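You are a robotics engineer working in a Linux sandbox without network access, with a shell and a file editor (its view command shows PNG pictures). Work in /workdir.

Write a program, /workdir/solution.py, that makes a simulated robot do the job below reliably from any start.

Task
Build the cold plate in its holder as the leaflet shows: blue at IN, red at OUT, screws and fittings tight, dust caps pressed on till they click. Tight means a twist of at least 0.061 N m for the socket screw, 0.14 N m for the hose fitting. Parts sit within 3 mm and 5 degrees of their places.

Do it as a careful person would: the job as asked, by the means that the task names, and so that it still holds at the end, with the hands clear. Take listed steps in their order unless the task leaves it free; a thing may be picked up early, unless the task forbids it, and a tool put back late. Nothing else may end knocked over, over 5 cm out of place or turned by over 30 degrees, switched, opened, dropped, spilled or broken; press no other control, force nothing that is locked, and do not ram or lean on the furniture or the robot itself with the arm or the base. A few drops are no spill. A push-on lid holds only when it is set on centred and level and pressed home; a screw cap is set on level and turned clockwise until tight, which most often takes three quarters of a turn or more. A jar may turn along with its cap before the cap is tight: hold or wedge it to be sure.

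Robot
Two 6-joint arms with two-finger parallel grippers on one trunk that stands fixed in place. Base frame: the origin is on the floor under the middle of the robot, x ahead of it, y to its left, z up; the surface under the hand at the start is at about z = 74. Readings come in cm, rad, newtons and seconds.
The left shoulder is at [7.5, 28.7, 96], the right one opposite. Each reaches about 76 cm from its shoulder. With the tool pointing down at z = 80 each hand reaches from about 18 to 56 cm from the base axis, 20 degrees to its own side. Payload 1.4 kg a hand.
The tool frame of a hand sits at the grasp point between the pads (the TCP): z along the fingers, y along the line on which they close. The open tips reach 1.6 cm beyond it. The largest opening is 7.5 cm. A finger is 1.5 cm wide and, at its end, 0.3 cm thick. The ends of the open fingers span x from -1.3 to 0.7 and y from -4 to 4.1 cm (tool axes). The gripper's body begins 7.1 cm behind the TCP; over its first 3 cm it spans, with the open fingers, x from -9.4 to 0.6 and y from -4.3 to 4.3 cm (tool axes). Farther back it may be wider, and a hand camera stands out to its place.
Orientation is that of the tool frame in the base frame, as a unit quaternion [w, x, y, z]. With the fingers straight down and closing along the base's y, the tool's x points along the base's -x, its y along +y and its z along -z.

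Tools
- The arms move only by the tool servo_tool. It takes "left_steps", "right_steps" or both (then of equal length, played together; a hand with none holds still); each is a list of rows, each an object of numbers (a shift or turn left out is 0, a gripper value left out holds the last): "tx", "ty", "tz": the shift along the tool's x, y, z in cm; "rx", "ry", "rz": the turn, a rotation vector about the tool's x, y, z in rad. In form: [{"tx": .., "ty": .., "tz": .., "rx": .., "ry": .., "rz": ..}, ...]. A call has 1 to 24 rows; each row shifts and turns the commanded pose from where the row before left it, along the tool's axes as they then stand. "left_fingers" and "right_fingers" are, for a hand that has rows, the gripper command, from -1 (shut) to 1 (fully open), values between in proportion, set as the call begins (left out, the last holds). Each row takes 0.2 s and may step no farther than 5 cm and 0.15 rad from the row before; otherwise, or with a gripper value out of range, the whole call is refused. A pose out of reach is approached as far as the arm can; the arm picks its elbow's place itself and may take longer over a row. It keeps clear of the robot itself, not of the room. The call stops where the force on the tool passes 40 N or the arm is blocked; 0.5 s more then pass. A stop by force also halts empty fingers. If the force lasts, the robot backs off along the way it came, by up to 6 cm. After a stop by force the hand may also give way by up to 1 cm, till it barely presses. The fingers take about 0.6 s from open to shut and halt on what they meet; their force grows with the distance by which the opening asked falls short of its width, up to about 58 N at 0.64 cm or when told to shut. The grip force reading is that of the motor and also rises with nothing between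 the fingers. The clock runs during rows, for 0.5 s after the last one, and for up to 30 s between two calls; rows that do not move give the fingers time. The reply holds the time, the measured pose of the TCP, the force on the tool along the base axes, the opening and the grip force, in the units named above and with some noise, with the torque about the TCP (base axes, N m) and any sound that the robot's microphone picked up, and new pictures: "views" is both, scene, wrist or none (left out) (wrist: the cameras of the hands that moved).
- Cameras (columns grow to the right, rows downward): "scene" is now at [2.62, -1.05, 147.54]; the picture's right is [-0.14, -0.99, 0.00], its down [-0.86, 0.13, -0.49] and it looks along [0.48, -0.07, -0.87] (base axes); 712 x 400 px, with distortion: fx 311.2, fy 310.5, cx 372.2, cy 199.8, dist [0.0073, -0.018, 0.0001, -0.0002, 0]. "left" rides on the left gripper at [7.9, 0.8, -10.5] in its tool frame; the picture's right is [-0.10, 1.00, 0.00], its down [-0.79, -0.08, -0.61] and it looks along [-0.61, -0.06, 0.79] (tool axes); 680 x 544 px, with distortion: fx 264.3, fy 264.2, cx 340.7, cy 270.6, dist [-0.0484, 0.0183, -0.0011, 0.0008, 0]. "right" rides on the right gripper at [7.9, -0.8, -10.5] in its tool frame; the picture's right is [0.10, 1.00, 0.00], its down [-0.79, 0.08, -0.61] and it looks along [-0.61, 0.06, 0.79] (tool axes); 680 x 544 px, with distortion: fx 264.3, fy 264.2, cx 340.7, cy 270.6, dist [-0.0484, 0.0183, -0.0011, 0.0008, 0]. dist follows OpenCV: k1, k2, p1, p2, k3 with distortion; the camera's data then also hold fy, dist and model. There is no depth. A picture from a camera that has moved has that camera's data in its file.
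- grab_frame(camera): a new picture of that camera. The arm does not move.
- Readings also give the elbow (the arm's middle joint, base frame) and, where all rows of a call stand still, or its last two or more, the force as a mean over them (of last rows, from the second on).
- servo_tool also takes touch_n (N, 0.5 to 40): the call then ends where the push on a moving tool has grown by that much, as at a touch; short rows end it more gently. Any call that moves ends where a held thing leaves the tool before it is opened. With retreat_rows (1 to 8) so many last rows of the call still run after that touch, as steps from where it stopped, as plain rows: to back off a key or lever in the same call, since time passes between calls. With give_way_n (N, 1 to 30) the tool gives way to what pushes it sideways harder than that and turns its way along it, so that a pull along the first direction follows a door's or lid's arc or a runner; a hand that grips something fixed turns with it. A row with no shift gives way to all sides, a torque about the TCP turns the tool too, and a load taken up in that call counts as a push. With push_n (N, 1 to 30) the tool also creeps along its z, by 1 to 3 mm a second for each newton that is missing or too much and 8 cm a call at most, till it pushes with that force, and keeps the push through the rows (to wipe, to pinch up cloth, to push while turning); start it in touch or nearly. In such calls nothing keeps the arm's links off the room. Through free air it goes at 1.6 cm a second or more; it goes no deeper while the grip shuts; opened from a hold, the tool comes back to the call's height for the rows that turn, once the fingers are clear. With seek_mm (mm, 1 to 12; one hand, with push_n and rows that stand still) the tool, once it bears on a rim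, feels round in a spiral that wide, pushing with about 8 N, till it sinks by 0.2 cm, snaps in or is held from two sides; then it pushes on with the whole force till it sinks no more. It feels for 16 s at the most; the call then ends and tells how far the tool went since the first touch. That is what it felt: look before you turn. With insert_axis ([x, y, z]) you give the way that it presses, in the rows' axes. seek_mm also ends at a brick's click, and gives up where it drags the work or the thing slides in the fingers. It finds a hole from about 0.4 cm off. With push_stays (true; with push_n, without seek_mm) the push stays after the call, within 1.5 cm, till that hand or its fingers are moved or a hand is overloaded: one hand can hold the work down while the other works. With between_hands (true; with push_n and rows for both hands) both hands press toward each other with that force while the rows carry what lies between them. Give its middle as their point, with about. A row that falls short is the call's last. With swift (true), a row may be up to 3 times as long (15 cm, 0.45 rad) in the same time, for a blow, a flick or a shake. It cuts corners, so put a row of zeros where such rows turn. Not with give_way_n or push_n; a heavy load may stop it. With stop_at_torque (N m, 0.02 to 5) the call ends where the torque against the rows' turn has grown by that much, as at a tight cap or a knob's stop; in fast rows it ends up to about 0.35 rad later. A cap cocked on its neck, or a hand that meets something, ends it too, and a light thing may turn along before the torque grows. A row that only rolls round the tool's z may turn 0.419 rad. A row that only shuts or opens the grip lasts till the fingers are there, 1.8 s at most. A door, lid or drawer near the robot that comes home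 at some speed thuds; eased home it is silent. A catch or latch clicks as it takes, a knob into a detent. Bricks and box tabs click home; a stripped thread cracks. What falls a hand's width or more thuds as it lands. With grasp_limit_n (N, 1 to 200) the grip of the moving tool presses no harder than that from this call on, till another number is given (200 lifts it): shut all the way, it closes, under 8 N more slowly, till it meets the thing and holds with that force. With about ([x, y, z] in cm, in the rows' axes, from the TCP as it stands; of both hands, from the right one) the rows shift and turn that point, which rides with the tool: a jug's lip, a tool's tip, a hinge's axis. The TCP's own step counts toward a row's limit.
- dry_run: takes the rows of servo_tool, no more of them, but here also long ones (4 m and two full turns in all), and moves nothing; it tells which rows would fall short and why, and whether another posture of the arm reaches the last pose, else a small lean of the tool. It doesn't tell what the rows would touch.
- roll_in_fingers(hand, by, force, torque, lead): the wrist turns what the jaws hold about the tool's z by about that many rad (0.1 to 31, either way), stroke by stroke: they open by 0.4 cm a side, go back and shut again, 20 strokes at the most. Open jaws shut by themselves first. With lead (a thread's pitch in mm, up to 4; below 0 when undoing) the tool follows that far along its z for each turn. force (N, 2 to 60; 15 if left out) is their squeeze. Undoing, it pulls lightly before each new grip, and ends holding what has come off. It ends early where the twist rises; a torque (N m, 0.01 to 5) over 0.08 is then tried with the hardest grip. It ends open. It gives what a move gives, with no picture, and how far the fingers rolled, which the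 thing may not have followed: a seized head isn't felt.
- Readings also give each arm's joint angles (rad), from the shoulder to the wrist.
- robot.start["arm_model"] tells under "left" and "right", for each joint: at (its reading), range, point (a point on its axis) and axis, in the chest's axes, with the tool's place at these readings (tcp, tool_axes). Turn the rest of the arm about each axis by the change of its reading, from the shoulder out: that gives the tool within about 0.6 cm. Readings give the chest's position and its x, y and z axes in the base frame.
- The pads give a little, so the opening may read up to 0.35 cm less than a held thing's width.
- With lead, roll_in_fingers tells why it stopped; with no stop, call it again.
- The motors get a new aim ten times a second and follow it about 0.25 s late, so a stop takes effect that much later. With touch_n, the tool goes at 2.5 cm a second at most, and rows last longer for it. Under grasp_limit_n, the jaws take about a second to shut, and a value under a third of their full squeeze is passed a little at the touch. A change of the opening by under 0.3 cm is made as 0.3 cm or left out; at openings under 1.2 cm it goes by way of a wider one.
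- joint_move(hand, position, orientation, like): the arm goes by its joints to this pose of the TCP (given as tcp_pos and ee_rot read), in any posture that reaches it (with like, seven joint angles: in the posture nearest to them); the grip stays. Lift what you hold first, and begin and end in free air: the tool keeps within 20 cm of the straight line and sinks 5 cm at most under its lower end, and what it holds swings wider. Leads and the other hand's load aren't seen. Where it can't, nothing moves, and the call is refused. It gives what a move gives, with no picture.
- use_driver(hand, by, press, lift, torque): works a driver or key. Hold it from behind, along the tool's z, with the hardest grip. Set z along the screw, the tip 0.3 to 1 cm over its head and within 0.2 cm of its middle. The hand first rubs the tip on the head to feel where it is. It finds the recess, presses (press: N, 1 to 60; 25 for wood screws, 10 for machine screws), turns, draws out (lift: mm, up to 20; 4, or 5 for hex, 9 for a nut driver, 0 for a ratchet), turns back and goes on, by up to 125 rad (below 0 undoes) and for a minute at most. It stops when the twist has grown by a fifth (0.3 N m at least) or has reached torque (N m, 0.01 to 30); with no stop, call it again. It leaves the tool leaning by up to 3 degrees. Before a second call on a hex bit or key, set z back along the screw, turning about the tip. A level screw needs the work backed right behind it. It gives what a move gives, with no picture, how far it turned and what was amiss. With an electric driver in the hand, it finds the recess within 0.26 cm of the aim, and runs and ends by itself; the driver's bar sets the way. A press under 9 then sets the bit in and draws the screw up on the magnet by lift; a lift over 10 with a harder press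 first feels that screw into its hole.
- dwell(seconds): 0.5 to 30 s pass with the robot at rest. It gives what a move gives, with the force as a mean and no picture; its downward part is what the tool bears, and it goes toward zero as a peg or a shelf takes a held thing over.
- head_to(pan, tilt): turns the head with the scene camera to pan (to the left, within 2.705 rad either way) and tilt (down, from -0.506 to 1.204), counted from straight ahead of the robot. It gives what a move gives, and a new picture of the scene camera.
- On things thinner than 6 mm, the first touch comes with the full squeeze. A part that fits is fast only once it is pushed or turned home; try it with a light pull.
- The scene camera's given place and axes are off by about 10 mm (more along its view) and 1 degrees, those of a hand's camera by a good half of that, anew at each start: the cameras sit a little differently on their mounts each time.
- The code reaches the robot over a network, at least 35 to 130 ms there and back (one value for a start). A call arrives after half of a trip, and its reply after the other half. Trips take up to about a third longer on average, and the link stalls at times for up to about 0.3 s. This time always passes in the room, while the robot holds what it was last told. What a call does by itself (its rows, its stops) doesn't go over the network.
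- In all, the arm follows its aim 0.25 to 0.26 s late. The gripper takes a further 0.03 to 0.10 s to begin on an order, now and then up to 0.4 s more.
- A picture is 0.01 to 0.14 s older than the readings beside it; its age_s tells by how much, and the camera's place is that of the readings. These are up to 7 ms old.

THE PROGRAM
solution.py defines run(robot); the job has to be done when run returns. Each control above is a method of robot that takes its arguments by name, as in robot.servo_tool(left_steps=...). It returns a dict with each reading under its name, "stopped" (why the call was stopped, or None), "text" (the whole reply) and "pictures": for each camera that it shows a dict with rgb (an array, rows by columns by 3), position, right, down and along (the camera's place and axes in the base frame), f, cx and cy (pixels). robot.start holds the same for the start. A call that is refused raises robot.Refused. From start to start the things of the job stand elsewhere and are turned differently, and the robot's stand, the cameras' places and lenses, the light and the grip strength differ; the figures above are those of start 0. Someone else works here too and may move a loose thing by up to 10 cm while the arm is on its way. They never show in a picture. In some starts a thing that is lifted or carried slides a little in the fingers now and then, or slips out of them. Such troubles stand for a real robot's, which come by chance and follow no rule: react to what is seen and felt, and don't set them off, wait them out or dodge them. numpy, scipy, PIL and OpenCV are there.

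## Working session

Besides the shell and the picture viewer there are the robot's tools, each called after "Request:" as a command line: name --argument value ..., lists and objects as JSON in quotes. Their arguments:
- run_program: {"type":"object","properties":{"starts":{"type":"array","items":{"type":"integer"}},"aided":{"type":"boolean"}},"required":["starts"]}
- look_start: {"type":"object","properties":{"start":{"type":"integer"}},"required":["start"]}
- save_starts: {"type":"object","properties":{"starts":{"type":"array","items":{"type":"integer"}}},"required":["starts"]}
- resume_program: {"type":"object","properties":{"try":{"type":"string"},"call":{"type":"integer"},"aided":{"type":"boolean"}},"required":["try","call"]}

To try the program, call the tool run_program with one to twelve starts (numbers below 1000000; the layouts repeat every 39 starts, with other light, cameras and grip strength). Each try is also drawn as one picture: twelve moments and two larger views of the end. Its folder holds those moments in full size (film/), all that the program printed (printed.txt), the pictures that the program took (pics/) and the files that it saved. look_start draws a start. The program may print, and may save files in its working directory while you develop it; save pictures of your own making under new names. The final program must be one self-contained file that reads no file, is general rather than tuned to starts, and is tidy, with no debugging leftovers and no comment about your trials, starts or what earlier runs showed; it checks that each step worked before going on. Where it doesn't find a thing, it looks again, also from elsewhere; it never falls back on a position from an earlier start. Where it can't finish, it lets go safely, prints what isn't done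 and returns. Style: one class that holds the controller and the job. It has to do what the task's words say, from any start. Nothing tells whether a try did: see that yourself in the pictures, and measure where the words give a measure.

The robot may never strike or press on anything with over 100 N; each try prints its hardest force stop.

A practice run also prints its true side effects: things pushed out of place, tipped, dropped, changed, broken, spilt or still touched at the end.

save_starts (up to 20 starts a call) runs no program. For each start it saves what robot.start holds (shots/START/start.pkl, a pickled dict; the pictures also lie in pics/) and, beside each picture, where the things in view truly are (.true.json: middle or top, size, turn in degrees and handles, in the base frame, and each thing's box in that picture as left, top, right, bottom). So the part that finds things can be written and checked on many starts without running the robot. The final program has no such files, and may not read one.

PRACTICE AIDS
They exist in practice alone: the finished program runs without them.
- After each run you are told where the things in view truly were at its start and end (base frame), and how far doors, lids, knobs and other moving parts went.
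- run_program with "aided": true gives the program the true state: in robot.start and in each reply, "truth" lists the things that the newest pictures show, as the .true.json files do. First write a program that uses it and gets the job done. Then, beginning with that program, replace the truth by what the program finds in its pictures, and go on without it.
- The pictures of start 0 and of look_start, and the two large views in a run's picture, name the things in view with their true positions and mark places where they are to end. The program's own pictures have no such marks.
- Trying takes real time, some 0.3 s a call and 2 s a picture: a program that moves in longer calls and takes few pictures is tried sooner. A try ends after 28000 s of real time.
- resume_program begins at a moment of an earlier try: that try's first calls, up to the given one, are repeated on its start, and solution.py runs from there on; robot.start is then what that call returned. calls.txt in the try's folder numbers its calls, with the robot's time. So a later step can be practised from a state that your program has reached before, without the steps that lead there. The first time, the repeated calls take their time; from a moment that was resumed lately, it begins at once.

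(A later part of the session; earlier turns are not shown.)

```bash
cd /workdir; cat src/55_survey.py
```

```text
    # ---- finding things ----------------------------------------------------------------------

    def find_bench(self):
        """Finds the holder, and with it what is bolted round it, and the two leaflets, from the head's camera."""
        level = np.eye(6)[:, (0, 1, 5)]
        for pan, tilt in ((0.05, 0.95), (0.4, 0.8), (-0.4, 0.8)):
            views = [make_view(self.call("head_to", pan=pan, tilt=tilt)["pictures"]["scene"])]
            fits = [best_fit(views, [flat(x, y, TABLE, turn) for turn in (0, 0.05, -0.05)], SHAPES["bench"], 7, (2, 2, 0.1), level)
                    for x in (36, 47, 58) for y in (-18, -6, 6, 18)]
            fit = max(fits, key=lambda fit: fit.score - (fit.T[0, 3] > REACH))
            if fit.score > 0.5:
                break
        else:
            raise RuntimeError("the holder is not to be seen")
        self.holder = make_thing("holder", fit.T)
        self.holder.fitted = True
        self.things = [self.holder, make_thing("fixtures", fit.T, FIXTURES)]
        for y, facing in ((25, 0), (-23, math.pi)):
            guesses = [fit.T @ flat(x, y, z, facing + turn) for x in (18, 27) for z in (-2.5, 0, 2.5)
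                       for turn in np.arange(-0.3, 0.31, 0.03)]
            T = best_fit(views, guesses, SHAPES["leaflet"], 10, (2, 2, 2, 0.02, 0.02, 0.1)).T
            self.things.append(make_thing("leaflet", flat(*on_level(views[0].T[:3, 3], T[:3, 3], TABLE), yaw_of(T[:3, 0]))))

    def traces(self, kind, view, points):
        """For each point: how much the view shows the colour of such a part there, and if no known thing explains it."""
        hues, plain = SHAPES[kind].hues, SimpleNamespace(**{**vars(view), "hidden": view.hidden.copy()})
        for thing in self.things:
            boxes, margin = (COLOURED.get(thing.kind, thing.boxes), 0.4) if hues else (thing.boxes, 0.2)
            self.mask(plain, thing.T, box_hulls(boxes, 1.2 if thing.kind == "leaflet" and not hues else margin))
        pixels = project(view, points)
        return sample(colour_cue(view.image / view.white, hues), pixels), sample(plain.hidden, pixels, 255) == 0

    def spots(self, kind, views):
        """How strongly, and where, the views show traces of such a part."""
        shape, total, weight = SHAPES[kind], 0 * BENCH[..., 0], 3e-4
        grid = apply(self.holder.T, BENCH + (1.0 if shape.hues else 0.3) * EZ)
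        for view in views:
            cue, unexplained = self.traces(kind, view, grid)
            trust = unexplained / norm(grid - view.T[:3, 3]) ** 2
            total, weight = total + trust * cue, weight + trust
        evidence, found = cv2.GaussianBlur(total / weight, (0, 0), max(0.5 * shape.half[0], 0.6) / BENCH_STEP), []
        while evidence.max() > 0.06 and len(found) < PARTS[kind] + 2 + min(len(self.doubts), 4):
            found.append((evidence.max(), grid[np.unravel_index(evidence.argmax(), evidence.shape)]))
            evidence[norm(grid - found[-1][1]) < shape.half[0] + 1.7] = 0
        return found

    def identify(self, kind, guesses, views):
        """Fits a part near the guesses to the two views that show that place best."""
        thing = make_thing(kind, guesses[0])
        points, boxes = ring_edge(middle(thing), thing.shape.half[0] + 1, ANY)[:, :3], self.boxes()

        def merit(view):
            shown = (sample(view.hidden, project(view, points), 255) == 0) & ~obstructed(view.T[:3, 3], points, boxes)
            sight = view.T[:3, 3] - middle(thing)
            return shown.mean() ** 2 * sight[2] / norm(sight) ** 2
        best = [view for view in sorted(views, key=merit)[-2:] if merit(view) >= 0.4 * max(map(merit, views))]
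        return self.match(thing, best, guesses, 0.7 + 0.5 * thing.shape.half[0], RESTING)

    def survey(self, views, nooks=()):
        """Looks in the views for every part that is not accounted for, and makes sure of each from near.

        Nooks are spots at which a part may lie though its colour does not give it away.
        """
        for kind, count in PARTS.items():
            if len(self.known(kind)) >= count:
                continue
            spots = self.spots(kind, views) + [(0.1, spot) for spot in nooks]
            places = [(evidence, likely_poses(kind, spot, self.floor(spot))) for evidence, spot in spots]
            if kind == "screw":
                places += [(0.25, [self.holder.T @ pose((x, y, 0.35))]) for x, y in RACK_HOLES]
            fits = [self.identify(kind, guesses, views) for _, guesses in places]
            for fit, (evidence, _) in zip(fits, places):
                fit.score += 1.5 * min(evidence - 0.3, 0) * (kind != "manifold") + 0.1 * fit.sign
            for fit in sorted(fits, key=lambda fit: self.doubt(make_thing(kind, fit.T)) - fit.score)[:2 * count + 2]:
                if fit.score > 0.2 and len(self.known(kind)) < count:
                    self.things.append(make_thing(kind, fit.T))
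                    self.inspect(self.things[-1])

    def comb(self):
        """Looks for parts that have fallen onto the holder or onto what stands in it."""
        T = self.holder.T
        views = self.overview(nearer_hand(T[:3, 3]), apply(T, [(-2, 5, 2), (-2, -5, 2)]), 8)
        self.survey(views, apply(T, list(itertools.product(np.arange(-5.25, 6, 1.5), np.arange(-8.25, 9, 1.5), [0]))) if views else ())

    def overview(self, hand, points, distance=15):
        """Views from high over the points."""
        self.park(OTHER[hand])
        views = []
        for point in points:
            outlooks = (self.outlook(hand, point, 0, -0.2, distance + more) for more in (0, -3, 3, 6))
            T = next((T for T in outlooks if T is not None), None)
            if T is not None:
                self.travel(hand, T, 7.5)
                views.append(self.look(hand))
        return views

    def beat(self, hand):
        """The points over which a hand's camera takes in its half of the bench."""
        return apply(self.holder.T, [(x, y * SIDE[hand] + 3, 0) for x, y in ((4, 10), (-12, 10), (-12, 32), (4, 32))])

    def close_views(self, thing, guesses=None, slope=1.0):
        """Two views of a thing from the nearer hand, looking down by that sine; the second from aside, toward one of its ends."""
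        centre, reach = middle(thing), thing.shape.half[0]
        hand, centre[2] = nearer_hand(centre), max(centre[2], self.floor(centre))
        self.park(OTHER[hand])
        if not self.vantage(hand, centre, lambda rays: -2 * np.abs(rays[:, 2] + slope) / slope ** 2, 15.5 + 0.7 * reach, thing):
            return []
        views = [self.anchor(hand, self.look(hand), centre)]
        first = unit(centre - views[0].T[:3, 3])
        axis = (self.match(thing, views, guesses, 1.5, RESTING) if guesses else thing).T[:3, 2]
        if self.vantage(hand, centre, lambda rays: (4 * np.minimum(norm(rays - first), 0.6 / slope) - np.abs(rays[:, 2] + slope)
                                                    + 2 * np.minimum(np.abs(rays @ axis), 0.55)), 16 + reach, thing):
            views.append(self.anchor(hand, self.look(hand), centre))
        return views

    def examine(self, thing, views, guesses):
        """The best fit of a loose thing to close views; an awkward pose has to fit clearly better than the guesses."""
        spread = (0.5, 0.5, 0.3, 0.06, 0.06, 0.2)
        fit = self.match(thing, views, guesses, 1.5, spread)
        if credit(fit) < 0.68:
            centre = middle(make_thing(thing.kind, fit.T))
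            odd = self.match(thing, views, awkward_poses(thing.kind, centre, self.floor(centre)), 1.5, spread)
            fit = odd if odd.score > 0.55 and credit(odd) > credit(fit) + 0.1 else fit
        if thing.shape.telltale and fit.count:
            flipped = turned_about(fit.T, apply(fit.T, EZ * thing.shape.height / 2), math.pi * fit.T[:3, 0])
            fit = max(fit, self.match(thing, views, [flipped], 0.2, spread), key=credit)
        seen = make_thing(thing.kind, fit.T)
        if views and thing.kind == "screw" and not standing(seen) and self.floor(middle(seen)) == TABLE:
            fit.score *= min(5 * max(np.mean(np.multiply(*self.traces("screw", view, body(seen)))) for view in views), 1.4)
        return fit

    def inspect(self, thing):
        """Measures how a loose thing lies, and forgets it if it is not there."""
        guesses = [thing.T] + likely_poses(thing.kind, middle(thing), self.floor(middle(thing)))
        views = self.close_views(thing, guesses if thing.shape.profile else None)
        self.things.remove(thing)
        fit = self.examine(thing, views, guesses)
        seen = make_thing(thing.kind, fit.T)
        rivals = [t for t in self.things if t.shape and (t.kind == thing.kind or not t.fitted)]
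        if fit.score > max(self.doubt(seen), 0.45) and all(norm(middle(seen) - middle(t)) > 0.7 for t in rivals):
            thing.T, thing.sure = fit.T, True
            self.things.append(thing)
        else:
            self.distrust(thing, 0.25)

    def distrust(self, thing, score):
        """Notes that such a part has been sought or tried in vain there, and is to be believed only above that score."""
        self.doubts.append(SimpleNamespace(kind=thing.kind, spot=middle(thing), score=score))

    def doubt(self, thing):
        return max((doubt.score for doubt in self.doubts if doubt.kind == thing.kind
                    and norm(doubt.spot - middle(thing)) < 0.5 + 0.5 * thing.shape.half[0]), default=0)

    def locate(self, kind):
        """The loose parts of a kind, each measured where it lies now. One that has gone is sought nearby, then all over."""
        for thing in self.known(kind):
            if not thing.fitted and not thing.sure:
                count, spot = len(self.known(kind)), middle(thing) * (1, 1, 0) + TABLE * EZ
                self.inspect(thing)
                if len(self.known(kind)) < count:
                    self.survey(self.overview(nearer_hand(spot), [spot + 4 * EX, spot - 7 * EX]))
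                if len(self.known(kind)) < count and norm(spot - middle(self.holder)) < 16:
                    self.comb()
        for distance, shift in ((15, 0), (11, 3), (11, -3)):
            if all(thing.fitted for thing in self.known(kind)):
                self.survey([view for hand in HANDS for view in self.overview(hand, self.beat(hand) + shift * EX, distance)])
        if all(thing.fitted for thing in self.known(kind)):
            self.comb()
            self.doubts = [doubt for doubt in self.doubts if doubt.kind != kind or doubt.score < 0.45]
        return [thing for thing in self.known(kind) if not thing.fitted]

    def known(self, kind):
        return [thing for thing in self.things if thing.kind == kind]

    def boxes(self, without=None):
        """The boxes, each a pose and its half sizes, that the known things fill."""
        return [(thing.T @ frame, half) for thing in self.things if thing is not without for frame, half in thing.boxes]

    def assembly(self):
        return [thing for thing in self.things if thing.fitted]

    def plates(self):
        """The plates that are mounted, from the bottom up."""
        return sorted((thing for thing in self.assembly() if thing.shape.half == PLATE), key=lambda thing: thing.T[2, 3])

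    def doubtful_plate(self):
        """The topmost plate if the cameras keep missing it and no screw holds it yet."""
        free = all(thing.turned < 2 * math.pi for thing in self.things)
        return next((plate for plate in self.plates()[-1:] if free and plate.unseen > 3), None)

    def floor(self, spot):
        """The height of what a loose part rests on at that spot."""
        return max([TABLE] + [t.T[2, 3] + t.shape.height for t in self.things
                              if t.fitted and np.all(np.abs(apply(inverse(t.T), spot)[:2]) < t.shape.half)])
```

```bash
cd /workdir; cat src/60_handling.py
```

```text
    # ---- taking and setting down -------------------------------------------------------------

    def comfort(self, hand, T):
        """How well the arm stands with the tool at each pose; minus infinity where it cannot."""
        errors = self.arms[hand].errors
        q = joints_for(hand, pose(-errors[6:9]) @ T) - errors[:6]
        room = joint_room(q)
        return np.where(room > 0.04, 4 * np.minimum(room, 0.3) + 1.5 * np.minimum(q[..., 2], 1.2), -np.inf)

    def ease(self, hand, T, opening, around):
        """How well the hand can work at T and leave it upward; minus infinity where it cannot. Only round a plate may the jaws slope."""
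        if self.comfort(hand, T) < 0 or abs(T[2, 1]) > (0.5 if opening > 2 * PLATE[1] + 0.3 else 0.2):
            return -np.inf
        errors = self.arms[hand].errors
        gap = min(self.clearance(hand, S, opening, around, joints_for(hand, shifted(S, -errors[6:9])) - errors[:6])
                  for S in (T, shifted(T, 3.5 * EZ)))
        return self.comfort(hand, T) + 2.5 * math.sqrt(min(gap, 1.2)) - min(10 * abs(T[2, 1]), 2) if gap > 0.1 else -np.inf

    def handiness(self, grip, T, around):
        """The ease of mounting a part at T with that grip; the wrist should leave room for the other hand's camera."""
        tool = T @ grip.hold
        return self.ease(grip.hand, tool, grip.width + 0.6, around) - 2 * max(SIDE[grip.hand] * tool[1, 2] + 0.1, 0)

    def staleness(self, hand, T):
        """How much speaks against gripping at T because the hand has gripped much like that before."""
        near = [S for S in self.arms[hand].tried if norm(S[:3, 3] - T[:3, 3]) < 2]
        return sum(2 * math.exp(-norm(offset(S, T)[3:]) / 0.5) for S in near)

    def grips(self, thing, around, goals=None, rare=False):
        """The grips that a hand can have on a thing where it lies, or else that serve to set it at one of the goals."""
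        found, ways, round_ = [], grip_ways(thing), thing.shape.profile and standing(thing)
        for hand, lean in itertools.product(HANDS, np.arange(-0.72, 0.95, 0.05)):
            options = []
            for number, way in enumerate(ways[:1] if goals and round_ else ways):
                drawback = way.flaw + 5 * way.skew
                if goals and drawback or way.rare and not rare:
                    continue
                hold = way.hold(lean)
                if thing.shape.profile and fouls(thing.shape, hold, way.width):
                    continue
                poses = np.array(goals) @ hold if goals else way.pose(lean)[None]
                poses = poses[self.comfort(hand, poses) > 0]
                for play in (0.6,) if goals else (1.6, 0.7):
                    opening = min(way.width + play + min(way.width, 3) * way.skew, 7.5)
                    merit = max((self.ease(hand, T, opening, around[hand]) for T in poses), default=-np.inf)
                    if merit > 0:
                        merit += play - drawback - 0.7 * abs(lean - 0.1) - self.staleness(hand, way.pose(lean))
                        options.append(SimpleNamespace(merit=merit, hand=hand, way=number, lean=lean, hold=hold, width=way.width,
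                                                       opening=opening, flaw=way.flaw, skew=way.skew))
                        break
            found += sorted(options, key=lambda grip: -grip.merit)[:1 if round_ else None]
        return found

    def free_places(self, thing):
        """Poses on the table's free parts before and beside the holder, each in many directions, at the base frame's height."""
        (x, y), (length, width) = self.holder.T[:2, 3], thing.shape.half
        places = np.array([flat(x + a, y + b, 0, turn) for a in np.arange(-17, 9, 2.5) for b in np.arange(-36, 42, 2.5)
                           if a < 0 or abs(b) > 10 for turn in np.arange(0, 6.28, 0.262)])
        around = self.surroundings("left", without=thing)
        for end in (0, length - width, width - length):
            balls = np.c_[places[:, :3] @ (end, 0, TABLE + 1, 1), np.full(len(places), width + 2.5)]
            places = places[(box_gaps(balls, around.frames, around.halves).min(0) > 0) & (balls[:, 0] - width > x - 18.5)]
        return places

    def best_grip(self, grips, T, comforts, around):
        """Of the grips that come easiest with the thing at T, the first that is clear there, with its merit."""
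        merits = comforts + [grip.merit for grip in grips]
        for k in np.argsort(-merits)[:5]:
            merit = grips[k].merit + self.ease(grips[k].hand, T @ grips[k].hold, grips[k].width + 2.5, around[grips[k].hand])
            if merit > 0:
                return merit, grips[k]
        return -np.inf, None

    def detour(self, thing, starts, goals, around, at_goal):
        """A grip and a place on the table to put the thing: if there is one, a place from which it can reach a goal."""
        free = self.free_places(thing)
        for onward, rest in itertools.product((goals, None), resting_poses(thing)):
            legs = [sorted(starts, key=lambda grip: -grip.merit)[:60]] + ([self.grips(make_thing(thing.kind, rest), at_goal, goals)] if onward else [])
            if not all(legs) or not len(free):
                continue
            places, routes = free @ rest, []
            comforts = [np.array([self.comfort(grip.hand, places @ grip.hold) for grip in leg]) for leg in legs]
            hopes = sum((comfort.T + [grip.merit for grip in leg]).max(1) for comfort, leg in zip(comforts, legs))
            central = 0 if onward else -0.2 * np.abs(places[:, 1, 3])
            for k in np.argsort(-hopes - central)[:np.isfinite(hopes).sum()]:
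                picks = [self.best_grip(leg, places[k], comfort[:, k], around) for comfort, leg in zip(comforts, legs)]
                if all(grip for _, grip in picks):
                    routes.append((sum(merit for merit, _ in picks), picks[0][1], places[k]))
                if len(routes) == 25:
                    break
            if routes:
                return max(routes, key=lambda route: route[0])[1:]
        return None, None

    def plan(self, thing, goals):
        """The best grip on the thing and, unless that serves for a goal, the place to put it down on the way."""
        around = {hand: self.surroundings(hand, False, thing, True, sunk=0.1 if thing.shape.profile else 0.6) for hand in HANDS}
        at_goal = {hand: self.surroundings(hand, True, thing, True) for hand in HANDS}
        for rare in (False, True):
            starts = self.grips(thing, around, rare=rare)
            routes = [(grip.merit + self.handiness(grip, goal, at_goal[grip.hand]), grip)
                      for grip in starts if grip.merit > 0 and not grip.flaw for goal in goals]
            merit, grip = max(routes, key=lambda route: route[0], default=(-np.inf, None))
            grip, place = (grip, None) if merit > 0 else self.detour(thing, starts, goals, around, at_goal)
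            if grip and (place is None or grip.merit > 2.5):
                break
        return grip, place

    @staticmethod
    def planned_grip(thing, grip):
        return grip_ways(thing)[grip.way].pose(grip.lean)

    def take(self, thing, grip):
        """Picks the thing up; tells if the hand holds it. Unseen past the fingers, it is first inspected once more."""
        hand, arm = grip.hand, self.arms[grip.hand]
        arm.tried.append(self.planned_grip(thing, grip))
        self.park(OTHER[hand])
        self.travel(hand, shifted(arm.tried[-1], 3.5 * EZ), max(grip.opening, 4))
        if not self.find(thing, self.look(hand)) and thing.tries % 2:
            return False
        self.set_fingers(hand, grip.opening)
        self.settle(hand, shifted(self.planned_grip(thing, grip), 1.2 * EZ), 0.25, PINCH, 0)
        self.find(thing, self.look(hand))
        T = self.planned_grip(thing, grip)
        if not self.settle(hand, shifted(T, 0.2 * EZ), 0.12, PINCH, 0):
            raise RuntimeError(f"the fingers do not get round the {thing.kind}")
        self.lower(hand, T[2, 3], 0.4 + 2 * abs(T[2, 1]))
        width = self.set_fingers(hand, 0, thing.shape.squeeze)
        if max(grip.width - 0.45, 0.15) < width < grip.width + 0.25 + 3 * grip.skew:
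            arm.held, arm.grip, arm.grasp, grip.origin = thing, grip, inverse(self.tool(hand)) @ thing.T, T @ inverse(grip.hold)
            if width < grip.width + 0.1:
                arm.grasp = squared_up(thing, arm.grasp)
        else:
            self.set_fingers(hand, grip.opening)
        self.slide(hand, shifted(T, 3.5 * EZ), 1.0)
        return arm.held is not None

    def pushes(self, thing, stroke):
        """The ways in which a hand's shut fingertips can push a thing toward more room, each with its merit."""
        centre, points = middle(thing), body(thing)
        for hand, course in itertools.product(HANDS, np.arange(0, 6.2, 0.52)):
            around, way = self.surroundings(hand, without=thing, alone=True), rot(course * EZ)[:, 0]
            room = box_gaps(np.c_[centre + np.outer((1, 2, 3), way), np.zeros(3)], around.frames, around.halves).min(0)
            start = centre + (np.min((points - centre) @ way) - 1.2) * way
            headings = self.bearing(hand, centre) + np.arange(-1.6, 1.7, 0.4) if room.min() > 0.2 else ()
            for heading, lean, roll in itertools.product(headings, (-0.45, -0.2, 0.1, 0.4, 0.7), (0, 0.19, -0.19)):
                rolled = turned_about(np.eye(4), start, roll * rot(heading * EZ)[:, 0])
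                T, ease = grip_pose(start, points[:, 2].min() + 0.2, heading, lean, frame=rolled), np.inf
                for gone in np.linspace(0, stroke, 5):
                    ease = min(ease, self.ease(hand, shifted(T, gone * way), 0.4, around)) if ease > 0 else ease
                if ease > 0:
                    yield ease + 2 * min(room[-1], 4) - self.staleness(hand, T), hand, T, way

    def nudge(self, thing):
        """Pushes a thing a little way; tells if there was a way to. What does not give way may be no part at all."""
        centre, stroke = middle(thing), 3.2 + 0.8 * thing.shape.half[0]
        _, hand, T, way = max(self.pushes(thing, stroke), key=lambda push: push[0], default=[None] * 4)
        self.distrust(thing, 0.68 if hand else 0.85)
        if hand:
            self.arms[hand].tried.append(T)
            self.park(OTHER[hand])
            self.travel(hand, shifted(T, 3.5 * EZ), 0.4)
            self.find(thing, self.look(hand))
            T = shifted(T, middle(thing) - centre)
            self.settle(hand, shifted(T, 0.3 * EZ), 0.25, PINCH, 0)
            self.lower(hand, T[2, 3] - 0.1, 0.4)
            self.slide(hand, shifted(self.tool(hand), stroke * way), 0.3)
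            self.slide(hand, shifted(T, (stroke - 0.6) * way + 3.5 * EZ), 1.0)
        return hand is not None

    def release(self, hand, gap=0.6):
        """Opens the fingers without a jerk and draws the hand up."""
        arm, T = self.arms[hand], self.tool(hand)
        if arm.held:
            self.let_go(hand)
        self.drive(hand, [self.joints(hand) + arm.sag])
        self.set_fingers(hand, self.opening(hand) + gap)
        self.slide(hand, shifted(T, 3.5 * EZ), 1.0)

    def let_go(self, hand):
        """Notes that the held thing stays where it is now, and gives it."""
        arm, thing = self.arms[hand], self.arms[hand].held
        thing.T, arm.held = self.tool(hand) @ arm.grasp, None
        return thing

    def set_down(self, hand, place):
        """Lays the held thing on the table."""
        T = place @ self.arms[hand].grip.hold
        self.travel(hand, shifted(T, 2 * EZ))
        self.settle(hand, shifted(T, 0.4 * EZ), 0.4)
        if self.lower(hand, T[2, 3] - 0.1, 0.4) > T[2, 3] + 2:
            raise RuntimeError("the hand does not get down to the table")
        self.release(hand, 1.2)

    def line_up(self, hand, hover, eyes, within):
        """Brings the held part to the hover pose, as the cameras of these hands see it.

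        A plate that has swung in the fingers is left so: it swings back as it is set down.
        """
        arm, shape = self.arms[hand], self.arms[hand].held.shape
        span, around = 0 if shape.profile else 0.8 * shape.half[0], self.surroundings(hand, close=True, alone=True)
        for attempt in range(7):
            if self.check_grasp(hand, *(self.anchor(eye, self.look(eye)) for eye in eyes)) < 0.35:
                break
            if self.caught(hand):
                return
            swing = offset(inverse(arm.grip.hold), arm.grasp)[4]
            if shape.half == PLATE and abs(swing) > 0.1:
                arm.grasp = turned_about(arm.grasp, PINCH, -swing * EY)
            if attempt and norm(offset(self.tool(hand) @ arm.grasp, hover) * (1, 1, 0.2, 1, 1, span)) < within * (1.1 + 0.2 * attempt):
                return
            T = hover @ inverse(arm.grasp)
            if abs(swing) > 0.45 or self.clearance(hand, T, self.opening(hand), around) < 0:
                break
            if norm(offset(self.tool(hand), T)[3:]) > 0.1:
                self.slide(hand, shifted(T, 1.4 * EZ), 0.7)
            self.settle(hand, T, within, arm.grasp[:3, 3], span)
        raise RuntimeError(f"the {arm.held.kind} does not line up with its seat")

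    def caught(self, hand):
        """Tells if the hand holds a fitting so deep in a port that its thread may have taken; it must not be pulled then."""
        arm = self.arms[hand]
        if not arm.held or "fitting" not in arm.held.kind or len(self.plates()) < 3:
            return False
        x, y, z = apply(inverse(self.plates()[-1].T) @ self.tool(hand), arm.grasp[:3, 3])
        return math.hypot(abs(x) - PORTS["red"], y) < 0.3 and z < MANIFOLD_HEIGHT + 0.08

    def lower(self, hand, height, give=0.8):
        """Lets the tool down to that height, or until it trails its aim by so much; gives the height reached."""
        aimed = reached = self.tool(hand)[2, 3]
        while reached > height + 0.05 and aimed > reached - give:
            step = np.clip(reached - height, 0.25, 0.5)
            self.sink(hand, step)
            aimed, reached = aimed - step, self.tool(hand)[2, 3]
        return reached

    def circle(self, hand, T, radius, push):
        """Goes once round the upright through T, at the height that the tool has, pressing down."""
        T = shifted(T, (self.tool(hand)[2, 3] - T[2, 3]) * EZ)
        steps = [radius * rot(EZ * angle)[:, 0] for angle in np.arange(0, 6.3, 0.52)] + [0]
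        self.move(hand, [self.solve(hand, shifted(T, step)) for step in steps], push=push)

    def press(self, hand, force):
        """Presses straight down, ever harder up to that force unless something clicks or slides, and eases off."""
        start = self.tool(hand)
        for push in np.linspace(6, force, 5):
            gone = offset(start, self.tool(hand))
            if self.clicked or norm(gone[:2]) > 0.7:
                break
            if self.move(hand, [self.solve(hand, shifted(start, gone[2] * EZ))] * 2, 1.5, push=push)["stopped"]:
                break
        self.move(hand, [self.solve(hand, start)], 1.5, push=0)
```

```bash
cd /workdir; cat src/70_job.py; cat dev/dev.py dev/full.py; cat dev/build.py
```

```text
    # ---- mounting ----------------------------------------------------------------------------

    def mount(self, hand, seats):
        """Sets the held part into the handiest of the seats and lets go."""
        arm, shape, eyes = self.arms[hand], self.arms[hand].held.shape, [hand]
        around = self.surroundings(hand, close=True, alone=True)
        seat = max(seats, key=lambda T: self.handiness(arm.grip, handover(shape, T), around))
        hover = shifted(seat, shape.gate * EZ)
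        self.travel(hand, shifted(hover, 2.8 * EZ) @ inverse(arm.grasp))
        self.slide(hand, shifted(hover, 1.2 * EZ) @ inverse(arm.grasp), 0.7)
        if self.witness(OTHER[hand], apply(hover, 0.3 * shape.height * EZ)):
            eyes.insert(0, OTHER[hand])
        for _ in range(4):
            self.line_up(hand, hover, eyes, shape.within)
            if self.doubtful_plate():
                raise RuntimeError("the stack is not as it was left")
            self.clicked = False
            if self.peck(hand, seat) if shape.snug else self.insert(hand, shifted(seat, shape.drop * EZ)):
                self.check_grasp(hand, *(self.anchor(eye, self.look(eye)) for eye in eyes), doubt=0.22)
                aside, above = misfit(arm.held, seat)
                if self.clicked or max(aside, above - max(shape.drop, 0) - 0.11) < shape.slack:
                    return self.finish(hand, seat)
            if self.caught(hand):
                return self.finish(hand, seat)
            self.slide(hand, shifted(hover, 0.8 * EZ) @ inverse(arm.grasp), 0.5, push=0)
        raise RuntimeError(f"the {arm.held.kind} does not go into its seat")

    def peck(self, hand, seat):
        """Sets a snug part down lightly, again and again with a bettered aim, until it lands in its pocket; tells if it has."""
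        grasp, bias = self.arms[hand].grasp, -0.05 * EZ
        for _ in range(12):
            self.move(hand, self.descent(hand, shifted(seat, bias) @ inverse(grasp)), push=0)
            miss = offset(seat, self.tool(hand) @ grasp)[:3] - POCKET_DEPTH * EZ
            if norm(miss[:2]) < 0.06 and miss[2] < 0.06:
                self.sink(hand, 0.6)
                return True
            bias = bias - 0.4 * miss
        return False

    def insert(self, hand, goal):
        """Lets the held part down to its goal, working it in where it sticks; tells if it has come so far."""
        arm = self.arms[hand]
        T = goal @ inverse(arm.grasp)
        self.lower(hand, T[2, 3])
        for radius, push in arm.held.shape.circles:
            if self.tool(hand)[2, 3] > T[2, 3] + 0.2:
                self.circle(hand, T, radius, push)
        return self.clicked or self.tool(hand)[2, 3] < T[2, 3] + 0.28

    def finish(self, hand, seat):
        """Lets go of a part in its seat. A cap is first pressed on till it clicks, a fin is pressed home afterwards."""
        thing = self.arms[hand].held
        if "cap" in thing.kind:
            self.let_go(hand)
            self.set_fingers(hand, 0, 40)
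            self.press(hand, thing.shape.press)
            thing.T, thing.fitted = seat, self.clicked
        self.release(hand, 1.2 if thing.shape.profile else 0.6)
        if thing.kind == "fin":
            thing.T = seat
            self.press_home(hand, thing)

    def press_home(self, hand, thing):
        """Presses on a part's top with the fingertips, the hand in line with the arm and as upright as it can be."""
        point, self.clicked = apply(thing.T, thing.shape.height * EZ), False
        poses = [grip_pose(point, point[2], self.bearing(hand, point), lean) for lean in np.arange(0, 0.9, 0.05)]
        T = max(poses, key=lambda T: self.comfort(hand, T) - 10 * T[2, 2])
        self.park(OTHER[hand])
        self.travel(hand, shifted(T, 2 * EZ), 0.4)
        self.anchor(hand, self.look(hand))
        self.settle(hand, shifted(T, 0.5 * EZ), 0.2, PINCH, 0)
        self.lower(hand, T[2, 3] - 0.2, 0.4)
        self.press(hand, thing.shape.press)
        self.slide(hand, shifted(T, 3.5 * EZ), 1.0)

    def gauge(self, thing, seat):
        """Measures from near how far a part is beside its seat and how far over it."""
        thing.T, spread = seat, (0.15, 0.15, 0.2, 0.04, 0.04, 0.04)
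        views = self.close_views(thing, slope=0.7)
        guesses = [shifted(seat, rise * EZ) for rise in (0, 0.3, 0.6)]
        guesses.append(self.match(thing, views, guesses + perched_poses(thing), 2.8, spread).T)
        fits = [fit_pose(views, T, self.outline(thing, at=T), spread, (5, 3, 2, 2)) for T in guesses if views]
        fit = max(fits, key=lambda fit: fit.score + 0.08 * (fit is fits[0]), default=None)
        if not fit or fit.score < 0.45:
            return np.inf, np.inf
        thing.T = fit.T
        return misfit(thing, seat)

    def check_seat(self, thing, seats):
        """Counts the part in if it is seen to sit in one of the seats. A push fit that stands proud is first pressed again."""
        seat = min(seats, key=lambda T: norm(offset(thing.T, T)))
        if thing.fitted or norm(seat[:3, 3] - thing.T[:3, 3]) > 2.5:
            return
        aside, above = self.gauge(thing, seat)
        if thing.shape.press and aside < 0.3 and above > thing.shape.slack:
            self.press_home(nearer_hand(middle(thing)), thing)
            aside, above = (0, 0) if self.clicked else self.gauge(thing, seat)
        thing.fitted = aside < 0.3 and above < thing.shape.slack
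        if thing.fitted:
            thing.T = seat if thing.shape.profile else flat(*thing.T[:2, 3], seat[2, 3], yaw_of(thing.T[:3, 0]))

    # ---- tightening --------------------------------------------------------------------------

    def strokes(self, thing):
        """The hand and the tool poses of the handiest clockwise stroke round a screw or a fitting."""
        thread, point, options = THREADS[thing.kind], thing.T[:3, 3], []
        tips = self.known("manifold")[0].T[2, 3] + MANIFOLD_HEIGHT + thread.tips
        for hand, lean in itertools.product(HANDS, np.arange(-0.1, 1, 0.15)):
            around = self.surroundings(hand, True, thing, alone=True)
            poses = [grip_pose(point, tips, self.bearing(hand, point) + turn, lean) for turn in STROKE_STEP * np.arange(11, -12, -1)]
            for free, run in itertools.groupby(poses, lambda T: self.ease(hand, T, thread.width + 1.3, around) > 2.4):
                run = list(run)
                if free and len(run) > 4:
                    options.append((len(run) - 12 * abs(lean - 0.2) + 3 * self.comfort(hand, np.array(run)).mean(), hand, run))
        if not options:
            raise RuntimeError(f"no hand has room to turn the {thing.kind}")
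        return max(options, key=lambda option: option[0])[1:]

    def twisted(self, hand, thing):
        """Tells if the hand reads well more than the tight twist, beyond what it reads while the part runs free."""
        limit = np.clip(np.median(thing.twists), 0.04, 0.09) + 1.25 * THREADS[thing.kind].torque
        readings = [self.now[hand + "_ft_torque"][2]]
        while len(readings) < 3 and np.mean(readings) > limit - 0.015:
            readings.append(self.call("dwell", seconds=0.5)[hand + "_ft_torque"][2])
        return np.mean(readings) > limit

    def tighten(self, thing):
        """Turns a screw or a fitting down with the fingertips, the last of the way in short steps, until it twice feels tight."""
        thread, (hand, arc) = THREADS[thing.kind], self.strokes(thing)
        opening, run_in, signs = thread.width + 1.1, 2 * math.pi * thread.turns - 0.5, 0
        self.park(OTHER[hand])
        self.travel(hand, shifted(arc[0], 3.5 * EZ), opening)
        self.anchor(hand, self.look(hand))
        self.settle(hand, shifted(arc[0], 1.6 * EZ), 0.2, PINCH, 0)
        for _ in range(int((max(run_in - thing.turned, 0) + 12) / STROKE_STEP / len(arc))):
            if norm(offset(self.tool(hand) @ pose(PINCH), arc[0] @ pose(PINCH))[:3] * (1, 1, 0.3)) > 0.17:
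                self.settle(hand, shifted(arc[0], 0.1 * EZ), 0.1, PINCH, 0)
            self.lower(hand, arc[0][2, 3] + 0.07, 0.4)
            firm = thing.turned + STROKE_STEP * len(arc) > run_in
            if not -0.45 < self.set_fingers(hand, 0, 200 if firm else 30, thread.width - 0.1) - thread.width < 0.2:
                raise RuntimeError(f"the fingers have missed the {thing.kind}")
            done = 0
            while done < len(arc) - 1 and signs < 2:
                stop = min(done + max(2, int((run_in - thing.turned) / STROKE_STEP)), len(arc) - 1)
                stopped = self.move(hand, [self.solve(hand, T) for T in arc[done + 1:stop + 1]], push=0)["stopped"]
                stop = int(np.argmin([norm(offset(self.tool(hand), T)[3:]) for T in arc])) if stopped else stop
                thing.turned, done = thing.turned + (stop - done) * STROKE_STEP, stop
                if stopped:
                    break
                if thing.turned < run_in:
                    thing.twists.append(self.now[hand + "_ft_torque"][2])
                else:
                    signs += self.twisted(hand, thing)
            if signs == 2:
                thing.T = shifted(thing.T, -thread.way * EZ)
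                return self.release(hand, 1.1)
            self.set_fingers(hand, opening)
            self.move(hand, [self.solve(hand, T) for T in arc[done::-1]])
        raise RuntimeError(f"the {thing.kind} does not come tight")

    # ---- the job -----------------------------------------------------------------------------

    def recover(self):
        """After a mishap: lifts the hands off the work, and lays what one still holds on the table."""
        for hand, arm in self.arms.items():
            if self.caught(hand):
                self.let_go(hand)
            if self.tool(hand)[2, 3] < TABLE + 9:
                if not arm.held:
                    self.set_fingers(hand, self.opening(hand) + 0.6)
                self.move(hand, [self.raised(hand, self.tool(hand), self.tool(hand)[2, 3] + rise) for rise in (1, 2, 3)], push=0)
        for hand, arm in self.arms.items():
            if arm.held:
                with contextlib.suppress(RuntimeError):
                    self.park(OTHER[hand])
                around = {hand: self.surroundings(hand)}
                elsewhere = arm.held.shape.profile or norm(arm.grip.origin[:3, 3] - middle(self.holder)) < 11
                place = self.detour(arm.held, [arm.grip], [], around, around)[1] if elsewhere else None
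                self.set_down(hand, arm.grip.origin if place is None else place)

    def shift(self, thing, seats=()):
        """Moves a loose thing on toward a seat, or with none to a free part of the table; tells if there was a way to try."""
        thing.sure, thing.tries = False, thing.tries + 1
        grip, place = self.plan(thing, [handover(thing.shape, seat) for seat in seats])
        if (thing.tries % 4 == 0 or grip and grip.merit < 1.5 and thing.tries % 2) and self.nudge(thing):
            return True
        if grip and self.take(thing, grip):
            thing.tries, self.workpiece = 0, thing if seats else self.workpiece
            self.mount(grip.hand, seats) if place is None else self.set_down(grip.hand, place)
        return grip is not None

    def loose(self):
        """All the parts that are still to be mounted, each measured where it lies now."""
        return [thing for kind in PARTS if not all(t.fitted for t in self.known(kind)) for thing in self.locate(kind)]

    def advance(self, kind, seats):
        """Does the next thing toward having such a part in a seat: clears the holder, makes room, regrips or mounts."""
        parts, loose = self.locate(kind), self.loose()
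        for thing in loose:
            x, y, _ = apply(inverse(self.holder.T), middle(thing))
            if thing not in parts and abs(y) < 9 and (abs(x) < 6 or x > 0 and kind == "base") and self.shift(thing):
                return
        parts.sort(key=lambda thing: (-self.floor(middle(thing)), thing is not self.workpiece, thing.tries))
        if any(self.shift(thing, seats) for thing in parts):
            return
        gaps = [(norm(middle(thing) - middle(part)), thing) for thing in loose for part in parts if thing not in parts]
        neighbours = [thing for gap, thing in sorted(gaps, key=lambda pair: pair[0])[:3] if gap < 13]
        if not any(map(self.shift, neighbours)) and not any(map(self.nudge, parts)):
            raise RuntimeError(f"the {kind} is not to be " + ("reached" if parts else "found"))

    def install(self, kind, seat):
        """Mounts a part of that kind in the seat, any way round that it fits, and gives the part.

        Where the reach is short, a plate may be set down canted on one of its long edges.
        """
        for thing in self.known(kind):
            if thing.fitted and norm(thing.T[:2, 3] - seat[:2, 3]) < 1:
                return thing
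        shape, self.workpiece = SHAPES[kind], None
        seats = [seat @ flat(0, 0, 0, 2 * math.pi * k / shape.ways) for k in range(shape.ways)]
        canted = [turned_about(T, apply(T, side * PLATE[1] * EY), -0.08 * side * T[:3, 0])
                  for T in seats for side in (1, -1) if shape.half == PLATE]
        for _ in range(20):
            self.mend()
            self.attempt(self.advance, kind, seats + canted)
            if self.workpiece in self.known(kind):
                self.attempt(self.check_seat, self.workpiece, seats)
                if self.workpiece.fitted:
                    return self.workpiece
        raise RuntimeError(f"the {kind} could not be mounted")

    def mend(self):
        """Looks well at a plate that is in doubt. If it has left its seat, it is mounted again, and later what stood in it."""
        plate = self.doubtful_plate()
        if plate:
            seat, plate.fitted, plate.unseen = plate.T, False, 0
            for _ in range(2):
                self.insist(self.check_seat, plate, [seat])
            if not plate.fitted:
                for thing in [plate] + self.known("screw"):
                    thing.fitted, thing.sure, thing.turned = False, False, 0.0
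                plate = self.install(plate.kind, seat)
            plate.T = seat

    def fasten(self, kind, seat):
        """Has a screw or a fitting tight in its seat; one that falls over before its thread takes is put in again."""
        for _ in range(5):
            thing = self.install(kind, seat)
            if self.attempt(self.tighten, thing):
                return
            if thing.turned < 4:
                thing.fitted = False
                self.insist(self.check_seat, thing, [seat])
                thing.turned *= thing.fitted
        raise RuntimeError(f"the {kind} could not be tightened")

    def attempt(self, step, *arguments):
        """Tells if the step went through; after a mishap it leaves the hands empty and clear."""
        for action in [lambda: step(*arguments)] + [self.recover] * 3:
            try:
                action()
                return action != self.recover
            except (RuntimeError, self.robot.Refused) as mishap:
                print("Mishap:", mishap)
        raise RuntimeError("the hands cannot be freed")

    def prepare(self):
        """Learns the bench and the arms' errors."""
        for hand, arm in self.arms.items():
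            self.park(hand)
            arm.errors, arm.sightings = ERROR_MEAN.copy(), []
        self.find_bench()
        for hand in HANDS:
            self.calibrate(hand)
            self.park(hand)

    def insist(self, step, *arguments):
        if not any(self.attempt(step, *arguments) for _ in range(4)):
            raise RuntimeError(f"the step '{step.__name__}' keeps failing")

    def build(self):
        """Goes through the leaflet's steps in their order."""
        self.insist(self.prepare)
        base = self.install("base", self.holder.T @ flat(0, 0, HOLDER_HEIGHT, -math.pi / 2))
        stack = base.T @ flat(0, 0, BASE_HEIGHT, math.pi * (base.T[:3, 0] @ self.holder.T[:3, 1] > 0))
        self.to_do.remove("base")
        for x in (2.1, -2.1):
            self.install("fin", stack @ pose((x, 0, -POCKET_DEPTH)))
        self.to_do.remove("fins")
        self.install("gasket", stack)
        self.to_do.remove("gasket")
        top = self.install("manifold", stack @ pose(GASKET_HEIGHT * EZ)).T @ pose(MANIFOLD_HEIGHT * EZ)
        self.to_do.remove("manifold")
        holes = [top @ pose((x, y, -SCREW_DEPTH)) for x, y in SCREW_HOLES]
        for hole in holes:
            self.install("screw", hole)
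        for hole in holes:
            self.fasten("screw", hole)
        self.to_do.remove("screws")
        for colour, x in PORTS.items():
            self.fasten(f"{colour} fitting", top @ pose((x, 0, -FITTING_DEPTH)))
        self.to_do.remove("fittings")
        for colour in PORTS:
            self.install(f"{colour} cap", self.known(f"{colour} fitting")[0].T @ pose(CAP_SEAT * EZ))
        self.to_do.remove("dust caps")

    def work(self):
        """Builds the cold plate as far as it can be built, and takes the hands away."""
        try:
            self.build()
        except (RuntimeError, self.robot.Refused) as trouble:
            print(f"Stopped because {trouble}. Not done: {', '.join(self.to_do)}.")
        with contextlib.suppress(RuntimeError):
            for hand in HANDS:
                self.attempt(self.park, hand)


def run(robot):
    Assembler(robot).work()


import pickle,os,time,traceback
np.set_printoptions(precision=2,suppress=True,linewidth=200)
rad=np.radians;T0=time.time()
def P(p,hd,ln): return pose(p,attitude(rad(hd),rad(ln)))
def fm(T):
    z=T[:3,2];return f"({T[0,3]:.2f},{T[1,3]:.2f},{T[2,3]:.2f}|y{np.degrees(yaw_of(T[:3,0])):.1f} t{np.degrees(np.arccos(np.clip(z[2],-1,1))):.1f}@{np.degrees(yaw_of(z)):.0f})"
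KIND={'copper base plate':'base','skived fin insert':'fin','fibre gasket':'gasket','manifold block':'manifold','socket screw':'screw','hose fitting':'blue fitting','dust cap':'blue cap'}
class Dev(Assembler):
    def __init__(s,robot):
        s.n=0;s.saved=[];super().__init__(robot)
    def say(s,*a):
        with open('o.txt','a') as f: print(f'[{s.n}]',*a,file=f)
        with open('time.txt','a') as f: print(s.n,round(time.time()-T0),s.now.get('clock'),a[0] if a else '',file=f)
    def call(s,c,**k):
        if time.time()-T0>s.limit: raise TimeoutError
        o=super().call(c,**k);s.n+=1
        with open('t.txt','a') as f: print(f'[{s.n}]',c,{a:(len(b) if 'steps' in a else b) for a,b in k.items()},o.get('text','').replace('\n',' | '),file=f)
        if o.get('stopped'): s.say('STOPPED',o['stopped'])
        x=[l for l in o.get('text','').split('\n') if not l.startswith(('left','right','stopped','chest','head pan','clock','taken','stops so'))]
        if x: s.say('TEXT',x,[k for k in o if not k.startswith(('left','right','chest','head pan','clock','text','stopped','pictures','truth'))])
        return o
    def keep(s,v,**k):
        d={a:b for a,b in vars(v).items() if a not in('image','slopes','hidden')}
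        d.update(k,png=cv2.imencode('.png',np.clip(np.rint(v.image*200),0,255).astype(np.uint8))[1],mask=cv2.imencode('.png',v.hidden)[1],n=s.n,truth=s.now.get('truth'))
        os.makedirs('v',exist_ok=True);pickle.dump(d,open(f'v/{s.n}.pkl','wb'))
    def look(s,h):
        v=super().look(h);v.n=s.n;s.keep(v,hand=h,things=[(t.kind,t.T.copy()) for t in s.things]);return v
    def learn(s,h,v,fit,T):
        super().learn(h,v,fit,T)
        if s.verbose: s.say('learn',h,round(fit.score,2),fit.count,offset(T,fit.T)*[10,10,10,57,57,57])
    verbose=True;ev={}
    def trace(s,*a):pass
    def checkpoint(s,name):
        sh=[t.shape for t in s.things]
        s.workpiece=None
        for t in s.things:t.shape=None
        pickle.dump({k:v for k,v in vars(s).items() if k not in('robot','now','to_do')},open(f'ck_{s.n}.pkl','wb'));s.say('CHECKPOINT',name)
        for t,x in zip(s.things,sh):t.shape=x
    def restore(s,f):
        vars(s).update(pickle.load(open(f,'rb')))
        for h,a in s.arms.items():
            vars(a).setdefault('tried',[])
            if len(a.errors)==52:a.errors=np.delete(a.errors,45);a.swing=s.motors(h)[0]-a.way[0];a.band[0]=.0075
        for t in s.things:
            t.shape=SHAPES.get(t.kind);d=dict(vars(t));vars(t).clear();vars(t).update({'mark':object(),'tries':0,'unseen':0,**d})
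        s.holder.fitted=True;s.prepared=1
    def truth_survey(s):
        for h in HANDS:s.park(h)
        o=s.call('head_to',pan=0.05,tilt=1.0);s.keep(make_view(o['pictures']['scene']),hand='scene');s.from_truth(o['truth'])
    def from_truth(s,truth):
        s.things=[]
        for t in truth:
            c=np.array(t['centre']);k=KIND.get(t['name']);y=rad(t['yaw'])
            if k=='gasket':
                H=c*[1,1,0]+[12,-18,74];s.holder=make_thing('holder',pose(H));s.things.append(s.holder);s.holder.fitted=True
                s.things.append(make_thing('fixture',pose(H),FIXTURES))
                s.things.append(make_thing('fixture',pose(H+(25,-23,0)),[block((9,21),26.5)]))
            if t['name']=='cold plate leaflet':s.things.append(make_thing('fixture',flat(*c[:2],74,y+np.pi/2)@pose((-9.65,0,0),rot(EY*.47)),[block((2,21),30,(2,0))]))
            if k and SHAPES[k].profile:s.things.append(make_thing(k,lying(c,y,rad(t['tilt']),SHAPES[k].height)))
            elif k:s.things.append(make_thing(k,flat(*c[:2],t['foot_top_z'][0],y)))
        s.say([(t.kind,fm(t.T)) for t in s.things if t.shape])
def logged(name,f=lambda r:r):
    def g(s,*a,**k):
        n=s.n;r=getattr(Assembler,name)(s,*a,**k);s.say(name,f(s,r,n,*a));return r
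    setattr(Dev,name,g)
U=np.array([10,10,10,57.3,57.3,57.3])
def fo(A,B): return ' '.join(f'{x:.1f}' for x in offset(A,B)*U)

def tru(s,t):
    c=middle(t);L=[x for x in s.now.get('truth') or [] if KIND.get(x['name'],'?').split()[-1]==t.kind.split()[-1]]
    if not L or s.F is None: return ''
    c=apply(s.F,c);x=min(L,key=lambda x:norm(x['centre']-c));return f"TRUE d{(x['centre']-c)*10} y{x['yaw']} t{x['tilt']} z{x['foot_top_z']}"
Dev.F=None;Dev.limit=7200;Dev.loose_only=False;Dev.verbose=False
def _fb(s):
    Assembler.find_bench(s);g=[t for t in s.now.get('truth') or [] if 'gasket' in t['name']]
    if g: s.F=pose(np.array(g[0]['centre'])*[1,1,0]+[12,-18,74])@inverse(s.holder.T)
    s.say('bench',[fm(t.T) for t in s.things if t.shape],s.F is not None and fo(s.holder.T,s.F@s.holder.T))
Dev.find_bench=_fb
def _ex(s,*a):
    s.lastfit=r=Assembler.examine(s,*a);return r
Dev.examine=_ex
def _m(s,*a,**k):
    s.lastfit=r=Assembler.match(s,*a,**k);return r
Dev.match=_m
logged('calibrate',lambda s,r,n,h:f'{h} {len(s.arms[h].sightings)}')
logged('inspect',lambda s,r,n,t:f'{t.kind} {t.sure} {s.lastfit.score:.2f} s{s.lastfit.sign:.1f} {fm(t.T)} {tru(s,t)}')
logged('nudge',lambda s,r,n,t:f'{r} {t.kind} {fm(t.T)}')
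logged('comb',lambda s,r,n:'')
logged('find',lambda s,r,n,t,v:f'{r} {s.lastfit.score:.2f} {fm(t.T)}')
logged('plan',lambda s,r,n,t,*a:f'{t.kind} {fm(t.T)} '+(f'{r[0].hand} way{r[0].way} lean{np.degrees(r[0].lean):.0f} m{r[0].merit:.2f} f{r[0].flaw:.1f} '+(f'VIA {fm(r[1])}' if r[1] is not None else '') if r[0] else 'NONE'))
logged('settle',lambda s,r,n,h,T,*a:f'{r} {s.n-n} calls {fo(T,s.tool(h))}')
logged('lower',lambda s,r,n,h,z,*a:f'{r-z:.2f} {s.n-n} calls')
logged('take',lambda s,r,n,t,p:f'{r} w{s.opening(p.hand)}')
logged('witness',lambda s,r,n,h,p:f'{r} {fm(s.tool(h))}')
logged('circle',lambda s,r,n,h,T,rr,F:f'{rr} {F} z{(s.tool(h)@s.arms[h].grasp)[2,3]:.2f} {s.now[h+"_wrist_force"]}')
logged('strokes',lambda s,r,n,t:f'{r[0]} {len(r[1])} {fm(r[1][0])}')
logged('press',lambda s,r,n,h,F:f'{s.n-n} {s.clicked}')
logged('twisted',lambda s,r,n,h,t:f'{r} {s.now[h+"_ft_torque"][2]} b{np.median(t.twists):.3f} {t.turned:.1f} w{s.opening(h)} {fm(s.tool(h)@pose(PINCH))}')
logged('survey',lambda s,r,n,v,*a:f'{len(v)} views; missing {[k for k,c in PARTS.items() if len(s.known(k))<c]}')
_mis=misfit
def misfit(t,seat):
    r=_mis(t,seat);CUR.say('misfit',f'{r[0]:.2f} {r[1]:.2f}',fo(seat,t.T),tru(CUR,t));return r
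def _se(s,t,seats):
    global fit_pose
    n=s.n;old=fit_pose;sc=[]
    def fp(*a,**k):
        f=old(*a,**k);sc.append(round(f.score,2));return f
    fit_pose=fp
    try: r=Assembler.check_seat(s,t,seats)
    finally: fit_pose=old
    if s.n>n: s.say('SEATED',t.kind,t.fitted,sc[-4:],tru(s,t))
    return r
Dev.check_seat=_se
def _cg(s,h,*v,**k):
    g=s.arms[h].grasp;r=Assembler.check_grasp(s,h,*v,**k);s.say('grasp',round(r,2),len(v),fo(g,s.arms[h].grasp),fm(s.arms[h].held.T),tru(s,s.arms[h].held));return r
Dev.check_grasp=_cg
def _in(s,kind,seat):
    for t in s.assembly():
        if t.kind==kind and norm(t.T[:2,3]-seat[:2,3])<.6: return t
    t=Assembler.install(s,kind,seat);s.checkpoint(kind);return t
Dev.install=_in
def _fa(s,t):
    if not getattr(t,'tight',0) and not s.loose_only:
        Assembler.tighten(s,t);t.tight=1;s.checkpoint('tight')
Dev.tighten=_fa
def _pr(s):
    if not getattr(s,'prepared',0): Assembler.prepare(s);s.prepared=1;s.checkpoint('prepared')
Dev.prepare=_pr
import builtins;_print=builtins.print
def print(*a,**k):
    if 'file' in k or 'CUR' not in globals(): return _print(*a,**k)
    CUR.say('PRINT',*a)
def run(robot):
    global CUR
    CUR=s=Dev(robot)
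    try: main(s)
    except Exception: s.say('CRASH',traceback.format_exc()[-900:])


logged('peck',lambda s,r,n,h,seat:f'{r} {s.n-n} calls {fo(seat,s.tool(h)@s.arms[h].grasp)}')
def _ra(s,h):
    a=s.arms[h];x=(a.aim-s.motors(h))*1000;g=a.sag*1000;T=s.tool(h);n=s.n;Assembler.reset_aim(s,h);s.say('RESET',h,s.n-n,x.astype(int),g.astype(int),fo(T,s.tool(h)))
Dev.reset_aim=_ra
def _an(s,h,v,*a):
    r=Assembler.anchor(s,h,v,*a);u=[t.unseen for t in [s.holder]+s.plates()[-1:]]
    if max(u)>1: s.say('UNSEEN',h,u)
    return r
Dev.anchor=_an

def main(s):
    s.work();s.say('END',s.to_do)
import sys,glob,symtable,builtins,re
s=''.join(open(f).read() for f in sorted(glob.glob('/workdir/src/*.py'))+sys.argv[1:])
compile(s,'solution.py','exec');top=symtable.symtable(s,'s','exec')
known={x.get_name() for x in top.get_symbols() if x.is_assigned() or x.is_imported() or x.is_namespace()}|set(dir(builtins))
def walk(t):
    for x in t.get_symbols():
        if x.is_global() and x.is_referenced() and x.get_name() not in known: print('UNDEFINED',x.get_name(),'in',t.get_name())
    for c in t.get_children():walk(c)
walk(top)
for m in set(re.findall(r'self\.(\w+)\(',s)):
    if f'def {m}(' not in s: print('NO METHOD',m)
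open('/workdir/solution.py','w').write(s);print('built',s.count('\n'),'lines')
```

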